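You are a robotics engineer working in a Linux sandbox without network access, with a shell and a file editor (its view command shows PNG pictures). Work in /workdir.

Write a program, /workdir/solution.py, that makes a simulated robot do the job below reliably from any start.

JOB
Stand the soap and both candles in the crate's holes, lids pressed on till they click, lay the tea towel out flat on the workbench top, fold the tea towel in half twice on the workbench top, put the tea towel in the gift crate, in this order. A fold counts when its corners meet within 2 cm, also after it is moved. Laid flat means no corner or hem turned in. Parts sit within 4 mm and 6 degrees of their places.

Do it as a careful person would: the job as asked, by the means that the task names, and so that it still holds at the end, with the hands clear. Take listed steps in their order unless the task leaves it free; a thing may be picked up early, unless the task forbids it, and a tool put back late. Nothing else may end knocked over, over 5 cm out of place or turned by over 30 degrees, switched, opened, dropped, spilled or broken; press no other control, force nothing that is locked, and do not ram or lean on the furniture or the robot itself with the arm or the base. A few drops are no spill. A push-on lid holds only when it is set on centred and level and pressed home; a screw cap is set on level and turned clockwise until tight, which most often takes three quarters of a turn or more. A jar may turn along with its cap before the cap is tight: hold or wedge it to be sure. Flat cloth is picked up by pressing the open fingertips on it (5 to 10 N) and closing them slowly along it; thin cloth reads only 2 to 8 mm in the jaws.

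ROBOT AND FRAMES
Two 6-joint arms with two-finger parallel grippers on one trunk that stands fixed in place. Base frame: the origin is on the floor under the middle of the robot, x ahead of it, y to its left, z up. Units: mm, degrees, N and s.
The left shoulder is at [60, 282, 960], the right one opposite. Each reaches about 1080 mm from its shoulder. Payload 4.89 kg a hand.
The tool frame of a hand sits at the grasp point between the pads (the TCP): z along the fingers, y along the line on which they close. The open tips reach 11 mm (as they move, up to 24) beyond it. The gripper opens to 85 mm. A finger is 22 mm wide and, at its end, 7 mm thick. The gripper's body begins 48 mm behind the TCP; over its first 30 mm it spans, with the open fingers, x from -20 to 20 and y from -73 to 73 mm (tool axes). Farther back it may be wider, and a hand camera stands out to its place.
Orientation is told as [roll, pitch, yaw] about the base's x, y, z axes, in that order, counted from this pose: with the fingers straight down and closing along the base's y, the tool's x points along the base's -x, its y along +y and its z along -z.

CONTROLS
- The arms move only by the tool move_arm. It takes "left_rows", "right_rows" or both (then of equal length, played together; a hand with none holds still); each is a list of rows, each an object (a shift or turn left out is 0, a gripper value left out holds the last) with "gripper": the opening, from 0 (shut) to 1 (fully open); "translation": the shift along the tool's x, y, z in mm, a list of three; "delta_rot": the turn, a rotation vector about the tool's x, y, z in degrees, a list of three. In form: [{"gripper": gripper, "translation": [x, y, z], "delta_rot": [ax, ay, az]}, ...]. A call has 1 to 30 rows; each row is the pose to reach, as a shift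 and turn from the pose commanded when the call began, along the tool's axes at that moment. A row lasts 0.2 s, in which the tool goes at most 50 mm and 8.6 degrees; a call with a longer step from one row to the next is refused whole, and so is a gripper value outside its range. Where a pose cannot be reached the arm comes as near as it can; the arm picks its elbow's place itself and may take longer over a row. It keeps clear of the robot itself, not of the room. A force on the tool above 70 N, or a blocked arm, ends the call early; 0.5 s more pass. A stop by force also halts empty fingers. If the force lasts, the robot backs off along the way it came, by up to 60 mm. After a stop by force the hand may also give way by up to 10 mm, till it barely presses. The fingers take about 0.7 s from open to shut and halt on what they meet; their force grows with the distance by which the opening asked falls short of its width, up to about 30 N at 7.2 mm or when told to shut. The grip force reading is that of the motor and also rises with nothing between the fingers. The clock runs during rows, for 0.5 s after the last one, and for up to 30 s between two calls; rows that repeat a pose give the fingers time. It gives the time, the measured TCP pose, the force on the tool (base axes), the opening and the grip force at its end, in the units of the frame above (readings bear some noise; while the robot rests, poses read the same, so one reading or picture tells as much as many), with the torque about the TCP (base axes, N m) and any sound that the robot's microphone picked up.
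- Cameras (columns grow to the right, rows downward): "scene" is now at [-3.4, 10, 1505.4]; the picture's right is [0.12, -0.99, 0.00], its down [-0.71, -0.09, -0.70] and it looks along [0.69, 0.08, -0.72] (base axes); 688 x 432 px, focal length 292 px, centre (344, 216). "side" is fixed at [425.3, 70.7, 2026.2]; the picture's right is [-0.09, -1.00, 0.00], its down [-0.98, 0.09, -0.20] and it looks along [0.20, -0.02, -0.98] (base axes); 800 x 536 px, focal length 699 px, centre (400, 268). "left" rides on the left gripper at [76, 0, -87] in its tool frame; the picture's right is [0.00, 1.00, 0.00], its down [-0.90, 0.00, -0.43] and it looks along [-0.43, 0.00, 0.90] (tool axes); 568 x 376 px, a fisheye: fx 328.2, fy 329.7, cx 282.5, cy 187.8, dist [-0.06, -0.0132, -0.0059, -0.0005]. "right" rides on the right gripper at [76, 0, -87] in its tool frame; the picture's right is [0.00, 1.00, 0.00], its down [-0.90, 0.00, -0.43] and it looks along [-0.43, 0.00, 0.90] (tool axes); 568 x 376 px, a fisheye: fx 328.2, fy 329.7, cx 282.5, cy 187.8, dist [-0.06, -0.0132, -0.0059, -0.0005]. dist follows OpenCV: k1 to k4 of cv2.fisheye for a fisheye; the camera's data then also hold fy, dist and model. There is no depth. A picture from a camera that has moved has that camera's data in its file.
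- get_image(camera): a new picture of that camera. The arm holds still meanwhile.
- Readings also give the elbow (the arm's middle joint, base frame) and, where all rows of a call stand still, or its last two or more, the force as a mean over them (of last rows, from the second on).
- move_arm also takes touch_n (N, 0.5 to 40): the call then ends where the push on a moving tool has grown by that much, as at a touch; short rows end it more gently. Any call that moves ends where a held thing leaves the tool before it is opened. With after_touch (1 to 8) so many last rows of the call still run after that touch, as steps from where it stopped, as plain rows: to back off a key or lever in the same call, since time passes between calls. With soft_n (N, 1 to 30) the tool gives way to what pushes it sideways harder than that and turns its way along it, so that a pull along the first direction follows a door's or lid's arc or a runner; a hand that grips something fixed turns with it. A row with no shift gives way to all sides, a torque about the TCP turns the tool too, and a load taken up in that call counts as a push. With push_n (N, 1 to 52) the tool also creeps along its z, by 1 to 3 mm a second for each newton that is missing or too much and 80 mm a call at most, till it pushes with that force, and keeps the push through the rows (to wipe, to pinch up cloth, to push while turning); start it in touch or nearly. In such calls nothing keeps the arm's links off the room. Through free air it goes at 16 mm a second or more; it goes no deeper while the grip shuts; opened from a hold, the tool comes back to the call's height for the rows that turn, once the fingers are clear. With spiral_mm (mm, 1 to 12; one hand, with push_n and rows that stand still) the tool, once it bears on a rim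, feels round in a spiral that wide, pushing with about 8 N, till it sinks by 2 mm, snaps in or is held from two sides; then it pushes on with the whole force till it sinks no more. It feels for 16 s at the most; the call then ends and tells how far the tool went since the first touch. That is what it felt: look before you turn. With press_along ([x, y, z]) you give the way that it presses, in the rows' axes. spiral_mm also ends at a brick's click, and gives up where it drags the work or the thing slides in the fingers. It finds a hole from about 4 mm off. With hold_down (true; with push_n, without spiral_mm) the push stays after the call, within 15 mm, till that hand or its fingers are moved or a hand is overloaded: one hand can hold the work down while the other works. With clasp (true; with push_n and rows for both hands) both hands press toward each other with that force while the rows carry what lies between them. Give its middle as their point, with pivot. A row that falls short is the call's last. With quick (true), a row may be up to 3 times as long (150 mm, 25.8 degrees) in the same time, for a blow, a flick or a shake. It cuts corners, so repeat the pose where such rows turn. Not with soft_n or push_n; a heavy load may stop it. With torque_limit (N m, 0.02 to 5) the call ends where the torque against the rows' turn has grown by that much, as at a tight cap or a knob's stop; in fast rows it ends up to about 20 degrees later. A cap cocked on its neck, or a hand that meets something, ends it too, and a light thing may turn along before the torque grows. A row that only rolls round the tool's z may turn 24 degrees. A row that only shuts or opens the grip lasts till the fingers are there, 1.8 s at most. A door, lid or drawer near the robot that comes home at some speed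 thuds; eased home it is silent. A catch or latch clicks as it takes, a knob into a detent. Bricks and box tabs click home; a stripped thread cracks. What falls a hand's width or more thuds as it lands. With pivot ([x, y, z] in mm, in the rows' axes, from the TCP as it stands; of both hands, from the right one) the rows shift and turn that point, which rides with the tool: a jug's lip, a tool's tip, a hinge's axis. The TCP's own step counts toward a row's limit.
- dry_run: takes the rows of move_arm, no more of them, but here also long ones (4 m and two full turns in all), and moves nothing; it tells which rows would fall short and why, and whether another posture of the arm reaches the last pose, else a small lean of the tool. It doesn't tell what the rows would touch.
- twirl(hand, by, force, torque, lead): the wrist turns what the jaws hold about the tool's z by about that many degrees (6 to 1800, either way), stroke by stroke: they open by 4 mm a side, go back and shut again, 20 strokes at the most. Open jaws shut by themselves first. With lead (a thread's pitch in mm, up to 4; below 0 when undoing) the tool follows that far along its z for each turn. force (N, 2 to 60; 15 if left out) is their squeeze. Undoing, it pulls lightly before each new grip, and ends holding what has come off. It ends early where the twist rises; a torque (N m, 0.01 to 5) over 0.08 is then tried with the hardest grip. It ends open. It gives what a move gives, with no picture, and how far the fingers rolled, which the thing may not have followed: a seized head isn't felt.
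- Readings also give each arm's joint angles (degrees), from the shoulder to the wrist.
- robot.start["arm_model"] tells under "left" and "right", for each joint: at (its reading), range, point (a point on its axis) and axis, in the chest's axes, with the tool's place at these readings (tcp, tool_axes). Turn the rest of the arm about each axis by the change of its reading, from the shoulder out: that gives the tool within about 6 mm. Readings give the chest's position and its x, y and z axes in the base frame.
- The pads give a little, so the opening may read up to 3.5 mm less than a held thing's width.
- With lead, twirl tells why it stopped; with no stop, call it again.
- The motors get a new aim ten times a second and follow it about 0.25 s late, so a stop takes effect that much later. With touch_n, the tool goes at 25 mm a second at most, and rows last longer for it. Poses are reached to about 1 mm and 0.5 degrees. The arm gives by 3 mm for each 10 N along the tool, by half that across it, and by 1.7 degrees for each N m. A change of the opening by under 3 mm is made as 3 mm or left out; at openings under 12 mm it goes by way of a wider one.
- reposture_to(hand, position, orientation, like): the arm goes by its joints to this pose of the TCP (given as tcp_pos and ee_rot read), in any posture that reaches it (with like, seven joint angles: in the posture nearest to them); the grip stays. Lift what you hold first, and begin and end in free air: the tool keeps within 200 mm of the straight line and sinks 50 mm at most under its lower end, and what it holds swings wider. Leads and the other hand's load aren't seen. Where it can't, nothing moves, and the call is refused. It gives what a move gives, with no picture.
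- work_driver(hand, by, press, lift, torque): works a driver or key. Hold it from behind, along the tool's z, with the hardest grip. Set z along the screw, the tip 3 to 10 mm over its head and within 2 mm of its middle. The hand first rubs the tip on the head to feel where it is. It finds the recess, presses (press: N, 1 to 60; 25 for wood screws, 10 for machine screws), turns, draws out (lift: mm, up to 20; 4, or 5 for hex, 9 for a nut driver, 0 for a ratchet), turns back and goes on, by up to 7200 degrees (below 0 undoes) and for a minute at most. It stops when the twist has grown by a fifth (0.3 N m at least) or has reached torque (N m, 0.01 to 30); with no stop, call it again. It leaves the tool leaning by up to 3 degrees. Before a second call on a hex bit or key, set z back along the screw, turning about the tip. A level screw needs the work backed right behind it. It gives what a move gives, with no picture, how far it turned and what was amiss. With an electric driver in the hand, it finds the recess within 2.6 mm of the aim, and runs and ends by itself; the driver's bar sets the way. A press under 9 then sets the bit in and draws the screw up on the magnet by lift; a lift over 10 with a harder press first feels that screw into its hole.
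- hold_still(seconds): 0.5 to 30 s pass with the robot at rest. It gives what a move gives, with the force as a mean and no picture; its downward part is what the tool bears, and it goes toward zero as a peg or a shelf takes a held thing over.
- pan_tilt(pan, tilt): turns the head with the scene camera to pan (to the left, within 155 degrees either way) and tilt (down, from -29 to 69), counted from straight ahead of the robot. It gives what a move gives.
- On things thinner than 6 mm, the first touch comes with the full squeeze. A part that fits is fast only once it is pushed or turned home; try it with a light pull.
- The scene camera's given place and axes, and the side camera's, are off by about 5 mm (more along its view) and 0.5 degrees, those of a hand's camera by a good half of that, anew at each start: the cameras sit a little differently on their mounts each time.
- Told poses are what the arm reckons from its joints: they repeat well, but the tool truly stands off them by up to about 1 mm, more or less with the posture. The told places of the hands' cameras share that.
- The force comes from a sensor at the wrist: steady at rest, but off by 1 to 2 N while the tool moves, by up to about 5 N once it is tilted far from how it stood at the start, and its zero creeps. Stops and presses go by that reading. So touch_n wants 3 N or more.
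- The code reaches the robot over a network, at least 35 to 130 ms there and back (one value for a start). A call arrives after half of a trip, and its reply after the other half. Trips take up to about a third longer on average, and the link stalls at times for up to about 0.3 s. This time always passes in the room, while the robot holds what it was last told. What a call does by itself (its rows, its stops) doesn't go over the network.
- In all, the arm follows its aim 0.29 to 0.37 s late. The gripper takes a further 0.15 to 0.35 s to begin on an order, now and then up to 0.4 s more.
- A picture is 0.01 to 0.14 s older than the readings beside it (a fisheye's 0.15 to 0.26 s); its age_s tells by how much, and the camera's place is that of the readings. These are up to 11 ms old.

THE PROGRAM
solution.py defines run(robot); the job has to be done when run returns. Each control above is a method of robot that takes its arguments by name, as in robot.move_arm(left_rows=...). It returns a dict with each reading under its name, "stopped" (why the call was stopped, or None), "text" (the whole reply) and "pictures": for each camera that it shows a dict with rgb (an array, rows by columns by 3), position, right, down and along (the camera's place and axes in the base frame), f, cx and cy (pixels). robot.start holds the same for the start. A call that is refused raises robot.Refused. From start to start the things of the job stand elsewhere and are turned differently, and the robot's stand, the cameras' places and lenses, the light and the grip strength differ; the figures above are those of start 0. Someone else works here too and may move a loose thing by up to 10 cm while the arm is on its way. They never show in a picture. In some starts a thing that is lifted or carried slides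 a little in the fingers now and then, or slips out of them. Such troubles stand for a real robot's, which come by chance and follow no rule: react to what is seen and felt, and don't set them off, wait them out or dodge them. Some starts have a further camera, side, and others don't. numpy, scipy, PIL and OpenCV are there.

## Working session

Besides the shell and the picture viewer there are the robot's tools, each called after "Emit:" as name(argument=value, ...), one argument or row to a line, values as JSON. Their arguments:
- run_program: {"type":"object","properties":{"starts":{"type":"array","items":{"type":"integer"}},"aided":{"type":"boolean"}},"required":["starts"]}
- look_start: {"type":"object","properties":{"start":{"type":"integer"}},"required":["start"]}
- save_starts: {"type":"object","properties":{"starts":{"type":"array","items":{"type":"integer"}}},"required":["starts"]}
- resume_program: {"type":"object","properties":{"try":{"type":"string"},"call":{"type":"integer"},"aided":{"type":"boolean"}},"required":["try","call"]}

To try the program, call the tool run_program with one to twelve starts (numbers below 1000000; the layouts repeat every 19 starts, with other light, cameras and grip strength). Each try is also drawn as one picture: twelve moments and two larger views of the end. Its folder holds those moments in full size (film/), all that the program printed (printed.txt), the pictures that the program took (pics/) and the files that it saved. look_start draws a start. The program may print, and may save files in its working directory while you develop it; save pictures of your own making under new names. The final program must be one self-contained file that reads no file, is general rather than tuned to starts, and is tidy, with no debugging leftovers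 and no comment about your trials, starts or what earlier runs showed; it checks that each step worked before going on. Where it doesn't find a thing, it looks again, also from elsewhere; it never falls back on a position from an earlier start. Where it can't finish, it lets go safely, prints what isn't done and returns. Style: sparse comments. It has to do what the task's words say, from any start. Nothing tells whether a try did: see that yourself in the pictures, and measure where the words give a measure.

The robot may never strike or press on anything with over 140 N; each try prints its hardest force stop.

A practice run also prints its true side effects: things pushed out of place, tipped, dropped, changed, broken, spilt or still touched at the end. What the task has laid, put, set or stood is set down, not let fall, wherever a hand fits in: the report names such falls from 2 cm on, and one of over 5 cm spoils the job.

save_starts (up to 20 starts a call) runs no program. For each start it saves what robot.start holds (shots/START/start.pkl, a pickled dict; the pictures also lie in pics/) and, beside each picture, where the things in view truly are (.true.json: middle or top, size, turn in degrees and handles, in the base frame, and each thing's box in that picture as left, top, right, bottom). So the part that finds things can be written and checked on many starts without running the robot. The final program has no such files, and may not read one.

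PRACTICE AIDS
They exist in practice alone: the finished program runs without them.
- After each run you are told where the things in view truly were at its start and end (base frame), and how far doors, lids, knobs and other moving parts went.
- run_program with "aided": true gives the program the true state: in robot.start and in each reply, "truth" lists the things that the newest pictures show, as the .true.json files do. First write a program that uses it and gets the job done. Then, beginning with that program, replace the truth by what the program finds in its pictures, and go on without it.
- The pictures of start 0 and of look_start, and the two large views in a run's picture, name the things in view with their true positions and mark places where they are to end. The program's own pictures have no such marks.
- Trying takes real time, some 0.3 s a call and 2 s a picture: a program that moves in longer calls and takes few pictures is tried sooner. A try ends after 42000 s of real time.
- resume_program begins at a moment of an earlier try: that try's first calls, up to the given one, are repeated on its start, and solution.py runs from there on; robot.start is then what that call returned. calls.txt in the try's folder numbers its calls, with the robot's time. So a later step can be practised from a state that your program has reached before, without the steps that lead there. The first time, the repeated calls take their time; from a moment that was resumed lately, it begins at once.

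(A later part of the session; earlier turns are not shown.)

```bash
cd /workdir && cat src/a_geom.py src/b_motion.py
```

```text
import copy
import dataclasses
import itertools
import math

import cv2
import numpy as np
from scipy import ndimage, optimize
from scipy.spatial.transform import Rotation

HANDS = ("left", "right")
SIDE = {"left": 1.0, "right": -1.0}
OTHER = {"left": "right", "right": "left"}
UP = np.array([0.0, 0.0, 1.0])
FINGERS_DOWN = np.diag([-1.0, 1.0, -1.0])
FULL_GAP = 85.0
GRIP = 20.0
BENCH_TOP = 740.0
CAMERA_AT = np.array([76.0, 0.0, -87.0])
CAMERA_AXIS = np.array([-0.4307, 0.0, 0.9025])


class Trouble(Exception):
    """A step did not work."""


def unit(v):
    v = np.asarray(v, float)
    return v / max(np.linalg.norm(v), 1e-9)


def dist(a, b):
    return float(np.linalg.norm(np.asarray(a, float) - np.asarray(b, float)))


def heading(deg):
    return np.array([math.cos(math.radians(deg)), math.sin(math.radians(deg))])


def bearing(v):
    return math.degrees(math.atan2(v[1], v[0]))


def wrap(deg, period=360.0):
    return (deg + period / 2) % period - period / 2


def normal(v):
    return np.array([-v[1], v[0]])


def at(xy, z):
    return np.array([xy[0], xy[1], z], float)


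def turned(axis, deg):
    return Rotation.from_rotvec(unit(axis) * math.radians(deg)).as_matrix()


def tool(yaw=0.0, pitch=0.0, roll=0.0):
    """Fingers down; pitch swings them toward heading(yaw), roll to the left of it."""
    return Rotation.from_euler("ZYX", [yaw, -pitch, roll], degrees=True).as_matrix() @ FINGERS_DOWN


def stood_up(r):
    """The nearest turn of the hand with the fingers straight down."""
    axis = np.cross(r[:, 2], -UP)
    return turned(axis, math.degrees(math.atan2(np.linalg.norm(axis), -r[2, 2]))) @ r


def angle_between(r0, r1):
    return math.degrees(math.acos(np.clip((np.trace(r0.T @ r1) - 1) / 2, -1, 1)))


def tip_reach(gap):
    """How far the fingertips stand beyond the TCP at an opening."""
    return 24.0 - 57.0 * (1 - math.sqrt(1 - (max(gap / 2 - 5.5, 0) / 57.0) ** 2))


def tips_on(point, r, gap):
    """The TCP at which the lowest edge of the fingertips lies on a point."""
    return np.asarray(point, float) - tip_reach(gap) * r[:, 2] + 11 * r[:, 0] * np.clip(r[2, 0] / 0.15, -1, 1)


# ---------------------------------------------------------------- arms

def arm_posture(hand, p, r):
    """For one or many poses: spheres that cover the arm, elbow up; the wrist's roll; whether it gets there."""
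    s = SIDE[hand]
    x, y, z = np.moveaxis(r, -1, 0)
    wrist = p - 242.0 * z
    base = np.array([60.0, 420.0 * s, 960.0]) + 0 * wrist
    d = wrist - base
    rho = np.hypot(d[..., :1], d[..., 1:2])
    phi = np.arctan2(d[..., 1:2], d[..., :1]) + s * np.arcsin(134.5 / np.maximum(rho, 135))
    ahead = np.concatenate([np.cos(phi), np.sin(phi), 0 * phi], -1)
    out = s * np.cross(UP, ahead)
    link = s * np.cross(z, out)
    size = np.linalg.norm(link, axis=-1, keepdims=True)
    link = link / np.maximum(size, 1e-6)
    knuckle = wrist - 100.0 * link
    run, rise = ((knuckle - base) * ahead).sum(-1, keepdims=True), (knuckle - base)[..., 2:]
    c = (run ** 2 + rise ** 2 - 425.0 ** 2 - 392.2 ** 2) / (2 * 425.0 * 392.2)
    lift = np.arctan2(rise, run) + np.arctan2(392.2 * np.sqrt(np.maximum(1 - c ** 2, 0)), 425.0 + 392.2 * c)
    elbow = base + 425.0 * (np.cos(lift) * ahead + np.sin(lift) * UP)
    spin = np.degrees(np.arctan2((np.cross(x, link) * z).sum(-1), -(link * x).sum(-1)))
    links = [(base - 138 * out, elbow - 138 * out, 62, 9), (elbow - 158 * out, elbow - 7 * out, 65, 4),
             (elbow - 7 * out, knuckle + 127 * out, 45, 14), (knuckle + 148 * out, knuckle, 53, 6),
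             (knuckle - 15 * link, wrist, 48, 5), (wrist - 15 * z, p - 130 * z, 46, 5),
             (p - 92 * z - 40 * y, p - 92 * z + 40 * y, 32, 5), (p - 62 * z - 52 * y, p - 62 * z + 52 * y, 21, 8),
             (p - 108 * z + 40 * x, p - 100 * z + 84 * x, 25, 4)]
    centres = np.concatenate([np.linspace(a, b, n, axis=-2) for a, b, _, n in links], -2)
    radii = np.concatenate([np.full(n, float(radius)) for _, _, radius, n in links])
    reached = ((rho > 170) & (size > 0.25) & (c > -0.9) & (c < 0.95))[..., 0] & (abs(spin) < 168)
    return centres, radii, spin, reached


def apart(centres, radii, others):
    """Least distance between two arms, from the middle of the forearms on."""
    centres, radii, others = centres[..., 19:, :], radii[19:], others[19:]
    squares = ((centres ** 2).sum(-1)[..., None] + (others ** 2).sum(-1) - 2 * centres @ others.T).clip(0)
    return (np.sqrt(squares) - radii[:, None] - radii).min((-1, -2)) - 15


class Bench:
    """The workbench and the furniture around it, as boxes along the base's axes."""

    DEPTH, WIDTH = 459.0, 1180.0

    def __init__(self, front, right, top):
        self.front, self.right, self.top = front, right, top
        self.back, self.left = front + self.DEPTH, right + self.WIDTH
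        self.ledge = front + 368
        f, r, l, z = front, right, self.left, top
        self.boxes = np.array([
            [f - 8, r - 10, z - 40, f + 600, l + 10, z],
            [f - 54, r - 900, 0, f + 600, r - 25, 2200],
            [f - 85, r - 900, 0, f, r - 150, 2200],
            [f - 50, l + 12, 0, f + 600, l + 130, 2400],
            [f + 368, r + 125, z, f + 600, l - 125, z + 115],
            [f + 390, r, z, f + 600, l, z + 230],
            [f + 420, r, z, f + 600, l, 2400],
            [f + 288, r + 80, z + 505, f + 600, l - 80, z + 900]])
        self.loose = []

    def gap(self, centres, radii):
        squares = np.inf
        for box in self.boxes:
            outside = np.maximum(np.maximum(box[:3] - centres, centres - box[3:]), 0)
            squares = np.minimum(squares, np.einsum("...i,...i", outside, outside))
        gaps = np.sqrt(squares)
        low = centres[..., 2] < self.top + 180
        for solid in self.loose if low.any() else ():
            gaps[low] = np.minimum(gaps[low], solid.gap(centres[low]))
        return (gaps - radii).min(-1)


class Arms:
    """Moves the hands to poses in the base frame and keeps the arms off the furniture."""

    def __init__(self, robot):
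        self.robot = robot
        self.state = robot.start
        self.bench = None
        self.mounts = {}
        self.clicks = 0

    def call(self, name, **arguments):
        try:
            self.state = getattr(self.robot, name)(**arguments)
        except self.robot.Refused as refusal:
            raise Trouble(f"{name} was refused: {refusal}") from refusal
        self.clicks += any(sound in str(self.state.get("heard")) for sound in ("snap", "click"))
        return self.state

    def pos(self, hand):
        return np.array(self.state[hand + "_tcp_pos"], float)

    def rot(self, hand):
        return Rotation.from_euler("xyz", self.state[hand + "_ee_rot"], degrees=True).as_matrix() @ FINGERS_DOWN

    def pose(self, hand):
        return self.pos(hand), self.rot(hand)

    def gap(self, hand):
        return float(self.state[hand + "_finger_gap"])

    def force(self, hand):
        return np.array(self.state[hand + "_wrist_force"], float)

    def room(self, hand, p, r, other=None):
        """For one or many poses: the arm's distance from the furniture, and from the other arm at its pose."""
        centres, radii, _, reached = arm_posture(hand, p, r)
        least = self.bench.gap(centres, radii)
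        if other is not None:
            least = np.minimum(least, apart(centres, radii, arm_posture(OTHER[hand], *other[:2])[0]))
        return np.where(reached, least, -1000.0)

    def clearance(self, poses):
        return min(float(self.room(hand, np.asarray(p, float), r, poses.get(OTHER[hand], self.pose(OTHER[hand]))))
                   for hand, (p, r, *_) in poses.items())

    def plan(self, waypoints, step=45.0, swing=8.0, start=None):
        """Rows of poses through waypoints, each a dict of hand: (position, rotation[, gap])."""
        hands = {hand for w in waypoints for hand in w}
        now = {hand: (start[hand][:2] if start and hand in start else self.pose(hand)) for hand in hands}
        rows = []
        for w in waypoints:
            legs = {}
            for hand in hands:
                p0, r0 = now[hand]
                p1, r1, *gap = w.get(hand, now[hand])
                legs[hand] = (p0, np.asarray(p1, float), r0, *self.swing_and_spin(hand, p0, r0, p1, r1), gap)
                now[hand] = (np.asarray(p1, float), r1)
            n = max(max(dist(p0, p1) / step, math.hypot(np.linalg.norm(lean), spin) / swing)
                    for p0, p1, _, lean, spin, _ in legs.values())
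            n = max(1, math.ceil(n))
            for f in np.arange(1, n + 1) / n:
                rows.append({hand: (p0 + f * (p1 - p0),
                                    Rotation.from_rotvec(f * lean, degrees=True).as_matrix() @ r0
                                    @ turned(UP, f * spin), *gap)
                             for hand, (p0, p1, r0, lean, spin, gap) in legs.items()})
        return rows

    @staticmethod
    def swing_and_spin(hand, p0, r0, p1, r1):
        """Splits a turn into a lean of the fingers and a roll that stays in the wrist's range."""
        axis = np.cross(r0[:, 2], r1[:, 2])
        lean = unit(axis) * math.degrees(math.atan2(np.linalg.norm(axis), r0[:, 2] @ r1[:, 2]))
        rest = (Rotation.from_rotvec(lean, degrees=True).as_matrix() @ r0).T @ r1
        spin = math.degrees(math.atan2(rest[1, 0], rest[0, 0]))
        needed = arm_posture(hand, np.asarray(p1, float), r1)[2] - arm_posture(hand, p0, r0)[2]
        return lean, spin + 360 * round((needed - spin) / 360)

    def bend(self, rows, free_end=False):
        """Leans and turns the hands about their fingertips, as little as keeps the arms clear; None if nothing does."""
        start = {hand: self.pose(hand) for hand in rows[0]}
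        rows = [dict(row) for row in (start, *rows) for _ in range(2)]
        for hand in sorted(start, reverse=True):
            others = [self.pose(OTHER[hand]) if len(start) == 1 else row["right"] if hand == "left" else None
                      for row in rows]
            least = min(11.0, self.clearance({hand: start[hand]}) - 1)
            if not free_end:
                least = min(least, max(self.room(hand, *rows[-1][hand][:2], others[-1]) - 1, 0.0))
            for beam in (100, 900):
                path = self.lean_along(hand, [row[hand] for row in rows], others, least, beam, free_end)
                if path:
                    break
            else:
                return None
            for row, pose in zip(rows, path):
                row[hand] = (*pose, *row[hand][2:])
        return [row for last, row in zip([start, *rows], rows)
                if any(dist(last[hand][0], row[hand][0]) + angle_between(last[hand][1], row[hand][1]) > 0.1
                       for hand in row)] or rows[-1:]

    def lean_along(self, hand, poses, others, least, beam, free_end):
        """The cheapest walk over a lattice of leans and turns, a step at the most from pose to pose."""
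        shape, spacing = (15, 15, 7), np.array([8.0, 8.0, 15.0])
        cells = np.indices(shape).reshape(3, -1).T - np.array(shape) // 2
        turns = (Rotation.from_rotvec(cells * spacing * [1, 1, 0], degrees=True)
                 * Rotation.from_rotvec(cells * spacing * [0, 0, 1], degrees=True)).as_matrix()
        effort = np.linalg.norm(cells * spacing, axis=1)
        change = 14.0 * abs(np.indices((3, 3, 3)) - 1).sum(0)

        def leaned(pose, k):
            r = turns[k] @ pose[1]
            return pose[0] + GRIP * (pose[1][:, 2] - r[..., 2]), r

        totals = [np.where(effort == 0, 0.0, 1e9)]
        for pose, other in zip(poses, others):
            cost = effort + ndimage.grey_erosion(totals[-1].reshape(shape), structure=-change, mode="nearest").ravel()
            tried = np.argsort(cost)[:min(beam, (cost < 1e9).sum())]
            room = self.room(hand, *leaned(pose, tried), other)
            if not (room >= least).any():
                return None
            totals.append(np.full(len(cells), 1e9))
            totals[-1][tried] = np.where(room >= least, cost[tried] + 3 * (25 - room.clip(0, 25)), 1e9)
        k = np.argmin(totals[-1] if free_end else effort)
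        if totals[-1][k] >= 1e9:
            return None
        path = []
        for pose, total in zip(poses[::-1], totals[-2::-1]):
            path.append(leaned(pose, k))
            steps = abs(cells - cells[k])
            k = np.argmin(np.where(steps.max(1) <= 1, total + 14.0 * steps.sum(1), np.inf))
        return path[::-1]

    def play(self, rows, **options):
        """Plays rows of poses; returns why they were stopped, if they were."""
        for first in range(0, len(rows), 30):
            arguments = {}
            for hand in rows[0]:
                p0, r0 = self.pose(hand)
                arguments[hand + "_rows"] = []
                for row in rows[first:first + 30]:
                    p, r, *gap = row[hand]
                    entry = {"translation": (r0.T @ (p - p0)).tolist(),
                             "delta_rot": Rotation.from_matrix(r0.T @ r).as_rotvec(degrees=True).tolist()}
                    if gap:
                        entry["gripper"] = min(1.0, gap[0] / FULL_GAP)
                    arguments[hand + "_rows"].append(entry)
            stopped = self.call("move_arm", **arguments, **options)["stopped"]
            if stopped:
                return stopped
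            last = rows[first:first + 30][-1]
            if "push_n" not in options and any(dist(self.pos(hand), pose[0]) > 15 for hand, pose in last.items()):
                LOG("SHORT", [(self.pos(hand) - pose[0]).round().tolist() for hand, pose in last.items()], self.state["text"][-300:].replace("\n", " "))
                return "the arm fell short"
        return None

    def is_clear(self, rows, margin):
        ends = [self.clearance(poses) for poses in ({hand: self.pose(hand) for hand in rows[0]}, rows[-1])]
        least = min(margin, ends[0] - 1, max(ends[1] - 1, 0.0))
        return all(self.clearance(row) >= least for row in rows)

    def move(self, *waypoints, step=45.0, swing=8.0, settle=0, **options):
        rows = self.plan(waypoints, step, swing)
        if not self.is_clear(rows, 2.0):
            raise Trouble("the way is not clear")
        return self.play(rows + rows[-1:] * settle, **options)

    def route(self, goal, step=45.0):
        """Rows through free air to the poses, if need be by way of the open space over the bench's front."""
        bench = self.bench
        detours = [[]]
        for back, height, upright in ((130, 200, False), (130, 260, True), (20, 300, True), (-90, 330, True)):
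            legs = []
            for poses in ({hand: self.pose(hand) for hand in goal}, goal):
                legs.append({hand: ([min(p[0], bench.front + back), max(p[1], bench.right + 130) if upright else p[1],
                                     max(p[2], bench.top + height)], stood_up(r) if upright else r)
                             for hand, (p, r, *_) in poses.items()})
            detours += [legs[:1], legs[1:], legs]
        for margin in (16.0, 9.0):
            for detour in detours:
                rows = self.plan([*detour, goal], step)
                if self.is_clear(rows, margin):
                    return rows
        for detour in detours[0], detours[3]:
            rows = self.bend(self.plan([*detour, goal], step)) if self.clearance(goal) > 0 else None
            if rows is not None:
                return self.plan(rows, step)
        return None

    def travel(self, goal, step=45.0, settle=0):
        rows = self.route(goal, step)
        if rows is None:
            raise Trouble("no clear way was found")
        stopped = self.play(rows + rows[-1:] * settle)
        if stopped:
            raise Trouble(stopped)

    def lower(self, hand, by, touch, step=4.0, **options):
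        """Straight down, till the hand meets something; tells whether it did."""
        p, r = self.pose(hand)
        return self.play(self.plan([{hand: (p - by * UP, r)}], step), touch_n=touch, **options) is not None

    def press(self, hand, force, rows=6, **options):
        self.call("move_arm", **{hand + "_rows": [{}] * rows}, push_n=force,
                  press_along=(self.rot(hand).T @ -UP).tolist(), **options)

    def rise(self, hand, by, step=30.0):
        """Up, and toward the robot where the ledge is in the way."""
        p, r = self.pose(hand)
        for back in (0.0, 0.3, 0.7):
            rows = self.plan([{hand: (p + [-back * by, 0, by], r)}], step)
            if self.is_clear(rows, 2.0) and self.clearance(rows[-1]) > 0:
                return self.play(rows)
        return self.play(self.plan([{hand: (p - by * r[:, 2], r)}], step))

    def fingers(self, gaps, **options):
        """Plays finger openings, a list for each hand, with the hands where they are."""
        return self.call("move_arm", **{hand + "_rows": [{"gripper": min(1.0, float(g) / FULL_GAP)} for g in gs]
                                        for hand, gs in gaps.items()}, **options)["stopped"]

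    def shot(self, camera):
        data = self.robot.get_image(camera=camera)["pictures"][camera]
        return Shot(data, {hand: self.pose(hand) for hand in HANDS}, {hand: self.gap(hand) for hand in HANDS},
                    camera if camera in HANDS else None, self.mounts.get(camera))

    def look(self, hand, target, away, yaw=0.0, spread=45, gap=FULL_GAP):
        """A picture of a point from that far away, from as straight above it as the room allows."""
        sight = turned([0, 1, 0], 13 if gap < 40 else 0) @ CAMERA_AXIS
        turns = [(tool(yaw + dy, pitch, roll), abs(dy)) for dy in range(-spread, spread + 1, 15)
                 for pitch in (-22, -11, -2, 8, 18, 28) for roll in (0, -12, 12, -24, 24, -36, 36)]
        turns.sort(key=lambda turn: math.degrees(math.acos(-(turn[0] @ sight)[2])) + 0.3 * turn[1])
        for r, _ in turns:
            p = np.asarray(target, float) - r @ (CAMERA_AT + away * sight)
            if self.clearance({hand: (p, r)}) > 16 and self.route({hand: (p, r)}) is not None:
                self.travel({hand: (p, r, gap)}, settle=3 if abs(gap - self.gap(hand)) < 5 else 5)
                return self.shot(hand)
        return None
```

```bash
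cd /workdir && cat src/c_camera.py src/d_sight.py
```

```text
# ---------------------------------------------------------------- pictures

class Shot:
    """A picture with its camera, and what of the robot stands in its way."""

    def __init__(self, data, poses=None, gaps=None, hand=None, mount=None):
        self.rgb = np.ascontiguousarray(data["rgb"][..., :3])
        self.origin = np.array(data["position"], float)
        self.axes = np.column_stack([unit(data[k]) for k in ("right", "down", "along")])
        self.focal = np.array([data["f"], data.get("fy", data["f"])], float)
        self.centre = np.array([data["cx"], data["cy"]], float)
        self.lens = np.array(data["dist"], float) if data.get("model") == "fisheye" else None
        self.poses, self.gaps, self.hand = poses or {}, gaps or {}, hand
        self.told = self.origin, self.axes
        self._clear = self._layers = None
        if mount is not None:
            self.remount(mount)

    def remount(self, mount):
        """Corrects the camera's place by a shift (mm) and a turn (degrees) in its own axes."""
        origin, axes = self.told
        self.origin = origin + axes @ mount[:3]
        self.axes = axes @ Rotation.from_rotvec(mount[3:], degrees=True).as_matrix()

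    def bent(self, angle):
        a2 = angle ** 2
        return 1 + a2 * (self.lens[0] + a2 * (self.lens[1] + a2 * (self.lens[2] + a2 * self.lens[3])))

    def pixels(self, points):
        d = (np.asarray(points, float) - self.origin) @ self.axes
        if self.lens is None:
            scale = 1 / np.maximum(d[..., 2], 1e-3)
        else:
            off = np.hypot(d[..., 0], d[..., 1]) + 1e-9
            angle = np.arctan2(off, d[..., 2])
            held = np.minimum(angle, 1.25)
            scale = (held * self.bent(held) + angle - held) / off
        return self.centre + self.focal * d[..., :2] * scale[..., None]

    def rays(self, pixels):
        q = (np.asarray(pixels, float) - self.centre) / self.focal
        if self.lens is None:
            d = np.concatenate([q, np.ones_like(q[..., :1])], -1)
        else:
            off = np.linalg.norm(q, axis=-1, keepdims=True) + 1e-9
            angle = off
            for _ in range(8):
                angle = np.minimum(off / self.bent(angle), 1.3)
            d = np.concatenate([q / off * np.sin(angle), np.cos(angle)], -1)
        return d / np.linalg.norm(d, axis=-1, keepdims=True) @ self.axes.T

    def on_level(self, pixels, z):
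        d = self.rays(pixels)
        return self.origin + d * ((z - self.origin[2]) / np.minimum(d[..., 2:], -1e-6))

    def layers(self):
        """Brightness, and how far each pixel leans from the wood's colour to that of each kind of part."""
        if self._layers is None:
            r, g, b = np.moveaxis(np.log(cv2.GaussianBlur(self.rgb.astype(np.float32), (0, 0), 0.7) + 8), -1, 0)
            wood = self.clear() & (g > np.median(g)) & (g - b > np.percentile(g - b, 50))
            red, yellow = (v - np.median(v[wood]) for v in (r - g, g - b))
            off_wood = red - yellow * np.where(yellow > 0, 0.85, 0.55)
            lit = g > np.median(g[wood]) - 2.0
            self._layers = {"light": (r + g) / 2,
                            "candle": np.clip(-off_wood / 0.17, 0, 1) * (lit & (yellow < 0.3)),
                            "soap": np.clip(-yellow / 0.5, 0, 1) * lit,
                            "lid": np.clip(off_wood / 0.12, 0, 1) * (lit & ~grown(yellow < -0.33, 3))}
        return self._layers

    def hide(self, points):
        outline = cv2.convexHull(np.clip(self.pixels(points), -4000, 4000).astype(np.int32))
        self._clear = self.clear() & (cv2.fillConvexPoly(np.zeros(self.rgb.shape[:2], np.uint8), outline, 1) == 0)

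    def clear(self):
        """Mask of the pixels that the robot does not hide."""
        if self._clear is not None:
            return self._clear
        h, w = self.rgb.shape[:2]
        hidden = np.zeros((h, w), np.uint8)
        for hand, (p, r) in self.poses.items():
            if hand == self.hand:
                continue
            balls = np.column_stack(arm_posture(hand, p, r)[:2])
            reach = self.gaps[hand] / 2 + 5
            tips = [[*(p + s * reach * r[:, 1] + t * r[:, 2]), 14] for s in (-1, 1) for t in (-35, -20, -5, 10)]
            for *c, radius in np.vstack([balls, tips]):
                away = c - self.origin
                if away @ self.axes[:, 2] < 0.2 * np.linalg.norm(away):
                    continue
                u = unit(np.cross(away, [0.6, 0.0, 0.8]))
                t = np.linspace(0, 2 * np.pi, 16)[:, None]
                ring = c + 1.12 * radius * (np.cos(t) * u + np.sin(t) * np.cross(unit(away), u))
                cv2.fillConvexPoly(hidden, np.clip(self.pixels(ring), -4000, 4000).astype(np.int32), 1)
        if self.hand:
            p, r = self.poses[self.hand]
            gap = self.gaps[self.hand]
            grid = np.dstack(np.meshgrid(np.arange(w), np.arange(h)))
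            d, o = self.rays(grid) @ r, (self.origin - p) @ r
            for x in (13.0, 0.0, -13.0):
                t = (x - o[0]) / np.minimum(d[..., 0], -1e-6)
                y, back = abs(o[1] + t * d[..., 1]), tip_reach(gap) + 4 - (o[2] + t * d[..., 2])
                outer = gap / 2 + 12 + np.clip(back - 28, 0, 22) * 0.9
                hidden[(back > 0) & (y < outer) & ((y > gap / 2 - 3.5) | (back > 62))] = 1
            hidden[d @ r.T @ self.axes[:, 2] < 0.52] = 1
        self._clear = hidden == 0
        return self._clear


class TopView:
    """A picture redrawn from straight above on the level z; rows run along x, columns along y."""

    def __init__(self, shot, low, high, z, step=1.0):
        self.shot, self.low, self.z, self.step = shot, np.array(low, float), z, step
        self.x, self.y = np.meshgrid(np.arange(low[0], high[0], step), np.arange(low[1], high[1], step),
                                     indexing="ij")
        uv = shot.pixels(np.dstack([self.x, self.y, np.full_like(self.x, z)])).astype(np.float32)
        self.rgb = cv2.remap(shot.rgb, uv, None, cv2.INTER_CUBIC).astype(np.float32)
        self.seen = cv2.remap(shot.clear().astype(np.uint8) * 255, uv, None, cv2.INTER_LINEAR) > 250

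    def place(self, cells):
        return self.low + self.step * np.asarray(cells, float)

    def sample(self, layer, xy):
        cells = (np.asarray(xy, float) - self.low) / self.step
        return ndimage.map_coordinates(np.asarray(layer, np.float32), np.moveaxis(cells, -1, 0), order=1)

    def logs(self, blur):
        return np.log(cv2.GaussianBlur(self.rgb, (0, 0), blur / self.step).clip(0) + 6)


def disc(radius):
    return cv2.getStructuringElement(cv2.MORPH_ELLIPSE, (2 * radius + 1, 2 * radius + 1))


def opened(mask, radius):
    return cv2.morphologyEx(mask.astype(np.uint8), cv2.MORPH_OPEN, disc(radius)) > 0


def closed(mask, radius):
    return cv2.morphologyEx(mask.astype(np.uint8), cv2.MORPH_CLOSE, disc(radius)) > 0


def grown(mask, radius):
    return cv2.dilate(mask.astype(np.uint8), disc(radius)) > 0


def local_mean(values, where, sigma):
    """Mean of the values at the nearest places that count."""
    size = values.shape[::-1]
    small = [cv2.resize(a.astype(np.float32), None, fx=0.25, fy=0.25, interpolation=cv2.INTER_AREA)
             for a in (values * where, where)]
    total, weight = (cv2.GaussianBlur(a, (0, 0), sigma / 4) + 0.01 * cv2.GaussianBlur(a, (0, 0), sigma)
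                     + 1e-5 * a.mean() for a in small)
    return cv2.resize(total / np.maximum(weight, 1e-12), size)


def fit_line(points):
    middle = points.mean(0)
    return middle, np.linalg.svd(points - middle, full_matrices=False)[2][0]


def crossing(p, d, q, e):
    return p + d * (normal(e) @ (q - p)) / (normal(e) @ d)


# ---------------------------------------------------------------- seeing the bench, the crate and the parts

def find_bench(shot, near=None):
    """The bench from its front edge and its ends; near is an earlier guess to be made exact."""
    step = 3.0 if near is None else 1.5
    low, high = ((300, -1000), (1150, 1200)) if near is None else (
        (near.front - 42, near.right - 45), (near.front + 330, near.left + 48))
    view = TopView(shot, low, high, BENCH_TOP, step)
    r, g, b = np.moveaxis(view.logs(1.3 * step), -1, 0)
    wood = g + 1.5 * (g - b) - 2.0 * abs(r - g - np.median((r - g)[view.seen]))
    seen = ~grown(~view.seen, 3)
    rise_x, rise_y = (np.clip(d / 0.06, -0.3, 1) * seen for d in np.gradient(wood))
    fall_y = np.clip(-np.gradient(wood, axis=1) / 0.06, -0.3, 1) * seen
    wide, deep = round((Bench.WIDTH + 20) / step), round(300 / step)
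    sums = np.cumsum(rise_x, axis=1)
    front = (sums[:, wide:] - sums[:, :-wide])[:-deep]
    sums = np.cumsum(rise_y[:, :-wide] + fall_y[:, wide:], axis=0)
    ends = sums[deep:] - sums[:-deep]
    score = cv2.GaussianBlur((front + 2 * ends).astype(np.float32), (0, 0), 1.0)
    best = np.unravel_index(np.argmax(score), score.shape)
    if front[best] * step < 180 or ends[best] * step < 70:
        return None
    return Bench(*(view.place(best) + (20 if near is None else 7, 10)), BENCH_TOP)


class Solid:
    """An upright box or cylinder."""

    def __init__(self, xy, yaw, half, radius, top):
        self.xy, self.yaw, self.half, self.radius, self.top = np.array(xy, float), yaw, np.array(half), radius, top

    def place(self, local):
        return self.xy + np.asarray(local, float) @ np.array([heading(self.yaw), heading(self.yaw + 90)])

    def local(self, xy):
        return (np.asarray(xy, float)[..., :2] - self.xy) @ np.array([heading(self.yaw), heading(self.yaw + 90)]).T

    def beside(self, xy):
        past = abs(self.local(xy)) - self.half
        return np.linalg.norm(np.maximum(past, 0), axis=-1) + np.minimum(past.max(-1), 0) - self.radius

    def gap(self, points):
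        return np.hypot(np.maximum(self.beside(points), 0), np.maximum(points[..., 2] - self.top, 0))

    def rim(self, spacing=3.0):
        """Points of the outline and their outward normals."""
        if self.radius:
            t = np.linspace(0, 2 * np.pi, round(2 * np.pi * self.radius / spacing), endpoint=False)
            normals = np.column_stack([np.cos(t), np.sin(t)])
            return self.xy + self.radius * normals, normals
        points, normals = [], []
        for n in np.array([(1, 0), (0, 1), (-1, 0), (0, -1)]):
            reach = abs(normal(n)) @ self.half - 2.5
            for t in np.linspace(-reach, reach, round(2 * reach / spacing) + 1):
                points.append(n * self.half + t * normal(n))
                normals.append(n)
        return self.place(points), self.place(normals) - self.xy

    def shift(self, change):
        self.xy, self.yaw = self.xy + change[:2], self.yaw + change[2]


def moved(points, normals, offsets):
    return points + offsets[..., None] * np.pad(normals, [(0, 0)] * (normals.ndim - 1) + [(0, 1)])


def trace_edges(shot, layer, points, normals, reach, least):
    """For each point, how far out along its normal the layer falls most steeply, and whether it does."""
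    steps = np.arange(-reach - 2, reach + 2.01, 0.25)
    uv = shot.pixels(moved(points[:, None], normals[:, None], steps))
    cells = [uv[..., 1], uv[..., 0]]
    fall = -ndimage.gaussian_filter1d(ndimage.map_coordinates(layer, cells, order=1), 2.4, axis=1, order=1) * 4
    clear = ndimage.map_coordinates(shot.clear().astype(np.uint8), cells, order=0).all(1)
    rows = np.arange(len(points))
    k = np.argmax(fall[:, 8:-8], axis=1) + 8
    before, peak, after = (fall[rows, k + j] for j in (-1, 0, 1))
    offsets = steps[k] + 0.125 * (after - before) / np.maximum(2 * peak - before - after, 1e-6)
    return offsets, clear & (peak > least) & (peak >= before) & (peak >= after)


def snap_to_edges(solid, shot, layer, reaches, least):
    """Moves a solid onto its edges in the picture; tells which of them agree."""
    for reach in reaches:
        points, normals = solid.edges(shot.origin)
        offsets, found = trace_edges(shot, layer, points, normals, reach, least)
        arm = points[:, :2] - solid.xy
        rows = np.column_stack([normals, np.radians(arm[:, 0] * normals[:, 1] - arm[:, 1] * normals[:, 0]),
                                np.ones(len(points))])
        weights = found.astype(float)
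        for scale in (reach, reach / 2, reach / 4, reach / 6):
            change = np.linalg.solve(rows.T @ (rows * weights[:, None]) + np.diag([0.05, 0.05, 0.02, 5.0]),
                                     rows.T @ (weights * offsets * found))
            miss = offsets - rows @ change
            weights = found / (1 + (miss / scale) ** 2) ** 2
        solid.shift(change)
    return found & (abs(miss) < 1.0)


class Crate(Solid):
    """Its x runs along the row of holes, its y from the towel's compartment to the holes."""

    FLOOR, INSERT, RIM = BENCH_TOP + 6, BENCH_TOP + 26, BENCH_TOP + 32

    def __init__(self, xy, yaw):
        super().__init__(xy, yaw, (153.0, 152.0), 0.0, self.RIM)

    def box(self, local, half, top, radius=0.0):
        return Solid(self.place(local), self.yaw, half, radius, top)

    def slot(self):
        return self.box((0, 110), (35.7, 13.0), self.INSERT)

    def holes(self):
        return [self.box((x, 110), (0, 0), self.INSERT, 25.6) for x in (-97, 97)]

    def compartment(self):
        return self.box((0, -35.5), (147, 110.5), self.FLOOR)

    def walls(self):
        return ([self.box((x, 0), (3, 152), self.RIM) for x in (-150, 150)]
                + [self.box((0, y), (153, 3), self.RIM) for y in (-149, 149)]
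                + [self.box((0, 110.5), (147, 35.5), self.INSERT)])

    def edges(self, _=None):
        """Points at which the lit top faces end, and the way in which it gets darker."""
        points, normals = [], []
        for solid in (self.slot(), *self.holes(), self.box((0, 0), (147, 146), self.RIM)):
            p, n = solid.rim(3.0 if solid.top == self.INSERT else 6.0)
            points.append(np.column_stack([p, np.full(len(p), solid.top)]))
            normals.append(-n)
        p = self.place([(x, 75) for x in range(-135, 136, 6)])
        points.append(np.column_stack([p, np.full(len(p), self.INSERT)]))
        normals.append(np.tile(heading(self.yaw - 90), (len(p), 1)))
        return np.vstack(points), np.vstack(normals)

    def snap(self, shot, reaches=(6, 3, 2)):
        return snap_to_edges(self, shot, shot.layers()["light"], reaches, 0.045).sum()


def find_crate(shot, bench, yaws=range(0, 360, 2)):
    step = 3.0
    view = TopView(shot, (bench.front - 100, bench.right), (bench.back + 40, bench.left), Crate.INSERT + 3, step)
    slopes = np.dstack(np.gradient(view.logs(2.0).mean(2)))
    slopes *= (~grown(~view.seen, 1) / np.maximum(np.linalg.norm(slopes, axis=2), 0.1))[..., None]
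    size = view.x.shape
    spectra = np.fft.rfft2(slopes, axes=(0, 1))
    inside = (view.x > bench.front + 60) & (view.x < bench.back - 120) & (abs(view.y - view.y.mean()) < 440)
    points, normals = Crate((0, 0), 0).edges()
    best = (0.0, None)
    for yaw in yaws:
        turn = np.array([heading(yaw), heading(yaw + 90)])
        cells = np.round(points[:, :2] @ turn / step).astype(int)
        pattern = np.zeros((*size, 2))
        np.add.at(pattern, (cells[:, 0], cells[:, 1]), -normals @ turn)
        score = np.fft.irfft2((spectra * np.fft.rfft2(pattern, axes=(0, 1)).conj()).sum(2), size) * inside
        cell = np.unravel_index(np.argmax(score), size)
        if score[cell] > best[0]:
            best = (score[cell], Crate(view.place(cell), yaw))
    return best[1] if best[0] > 0.25 * len(points) else None


class Part(Solid):
    SHAPES = {"soap": ((35.0, 12.5), 0.0, 48.0, 42.0), "candle": ((0, 0), 25.0, 48.0, 42.0),
              "lid": ((0, 0), 25.5, 20.0, 8.0)}
    LEVELS = {"soap": 0.8, "candle": 0.5, "lid": 0.5}
    SEATS = {"soap": Crate.FLOOR, "candle": Crate.FLOOR, "lid": Crate.FLOOR + 41}

    def __init__(self, kind, xy, yaw, foot):
        half, radius, self.height, self.side = self.SHAPES[kind]
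        super().__init__(xy, yaw, half, radius, foot + self.height)
        self.kind = kind

    def edges(self, eye):
        """The silhouette: the top's far side and the foot's near side."""
        points, normals = self.rim()
        far = ((points - eye[:2]) * normals).sum(1) > 0
        return np.column_stack([points, np.where(far, self.top, self.top - self.side)]), normals

    def ring(self, margin, z):
        points, normals = self.rim()
        return np.column_stack([points + margin * normals, np.full(len(points), z)])

    def hull(self, lowest=0.0):
        return np.vstack([self.ring(3, self.top), self.ring(3, max(lowest, self.top - self.height))])

    def snap(self, shot, reaches=(12, 7, 3, 2)):
        return snap_to_edges(self, shot, shot.layers()[self.kind], reaches, 0.08).mean()

    def showing(self, shot):
        """The share of its top's border that has its colour, or None if that is hidden."""
        cells = shot.pixels(self.ring(-2.0 if self.kind == "candle" else -4.0, self.top)).T[::-1]
        clear = ndimage.map_coordinates(shot.clear().astype(np.uint8), cells, order=0) > 0
        coloured = ndimage.map_coordinates(shot.layers()[self.kind], cells, order=1) > 0.8 * self.LEVELS[self.kind]
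        return coloured[clear].mean() if clear.mean() > 0.6 else None


def find_parts(shot, bench, crate):
    """The soap, the candles and the lids that stand upright in the picture."""
    layers, parts = shot.layers(), []
    for kind, level in Part.LEVELS.items():
        labels, _ = ndimage.label(opened(ndimage.binary_fill_holes(closed(shot.clear() & (layers[kind] > level), 2)), 3))
        for index, cut in enumerate(ndimage.find_objects(labels), 1):
            pixels = (np.argwhere(labels[cut] == index) + [cut[0].start, cut[1].start])[::3, ::-1]
            part = stand_part(kind, pixels, shot, bench, crate) if len(pixels) > 80 else None
            if part is not None and all(dist(part.xy, p.xy) > 15 for p in parts if p.kind == kind):
                parts.append(part)
    return parts


def stand_part(kind, pixels, shot, bench, crate):
    """Tries the levels on which a blob of a part's colour may stand."""
    best, on_candle = (0.45, None), Part.SEATS["lid"] + 7
    for foot in [Crate.FLOOR, BENCH_TOP, Crate.INSERT] + [on_candle] * (kind == "lid"):
        part = Part(kind, (0, 0), 0, foot)
        spots = shot.on_level(pixels, part.top - part.side / 2)[:, :2]
        part.xy = spots.mean(0)
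        under = (on_candle if kind == "lid" and min(hole.beside(part.xy) for hole in crate.holes()) < 0
                 else Crate.FLOOR if crate.compartment().beside(part.xy) < 0
                 else Crate.INSERT if crate.beside(part.xy) < 0 else BENCH_TOP)
        if foot != under or not (bench.front < part.xy[0] < bench.back and bench.right < part.xy[1] < bench.left):
            continue
        for turn in (0, -15, 15) if kind == "soap" else (0,):
            guess = copy.copy(part)
            guess.yaw = bearing(fit_line(spots)[1]) + turn
            share = guess.snap(shot)
            if share > best[0]:
                best = (share, guess)
    return best[1]


def calibrate(shots, crate):
    """Finds the mounts of the hands' cameras that make all views of the crate agree, and the crate with them."""
    hands = sorted({shot.hand for shot in shots})
    spread = np.tile([3.0, 3.0, 3.0, 0.35, 0.35, 0.35], len(hands))
    local, ways = Crate((0, 0), 0).edges()

    def apply(x):
        for shot in shots:
            shot.remount(x[3:].reshape(-1, 6)[hands.index(shot.hand)])
        return Crate(x[:2], x[2])

    def misses(x, traced):
        model = apply(x)
        return np.concatenate([((model.local(shot.on_level(pixels, local[found, 2:])) - local[found, :2])
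                                * ways[found]).sum(1) for shot, (found, pixels) in zip(shots, traced)])

    x = np.concatenate([crate.xy, [crate.yaw], 0 * spread])
    for reach in (9, 7, 5, 3, 2, 1.5):
        points, normals = apply(x).edges()
        traced = []
        for shot in shots:
            offsets, found = trace_edges(shot, shot.layers()["light"], points, normals, reach, 0.045)
            traced.append((found, shot.pixels(moved(points, normals, offsets))[found]))
        weights = 1.0
        for scale in (reach / 2, reach / 3, reach / 4):
            x = optimize.least_squares(
                lambda x: np.concatenate([weights * misses(x, traced) / scale / 3, x[3:] / spread]), x, max_nfev=4).x
            weights = 1 / (1 + (misses(x, traced) / scale) ** 2)
    if (abs(misses(x, traced)) < 0.7).sum() < 130 * len(shots) or abs(x[3:] / spread).max() > 4.5:
        return None
    return dict(zip(hands, x[3:].reshape(-1, 6))), apply(x)
```

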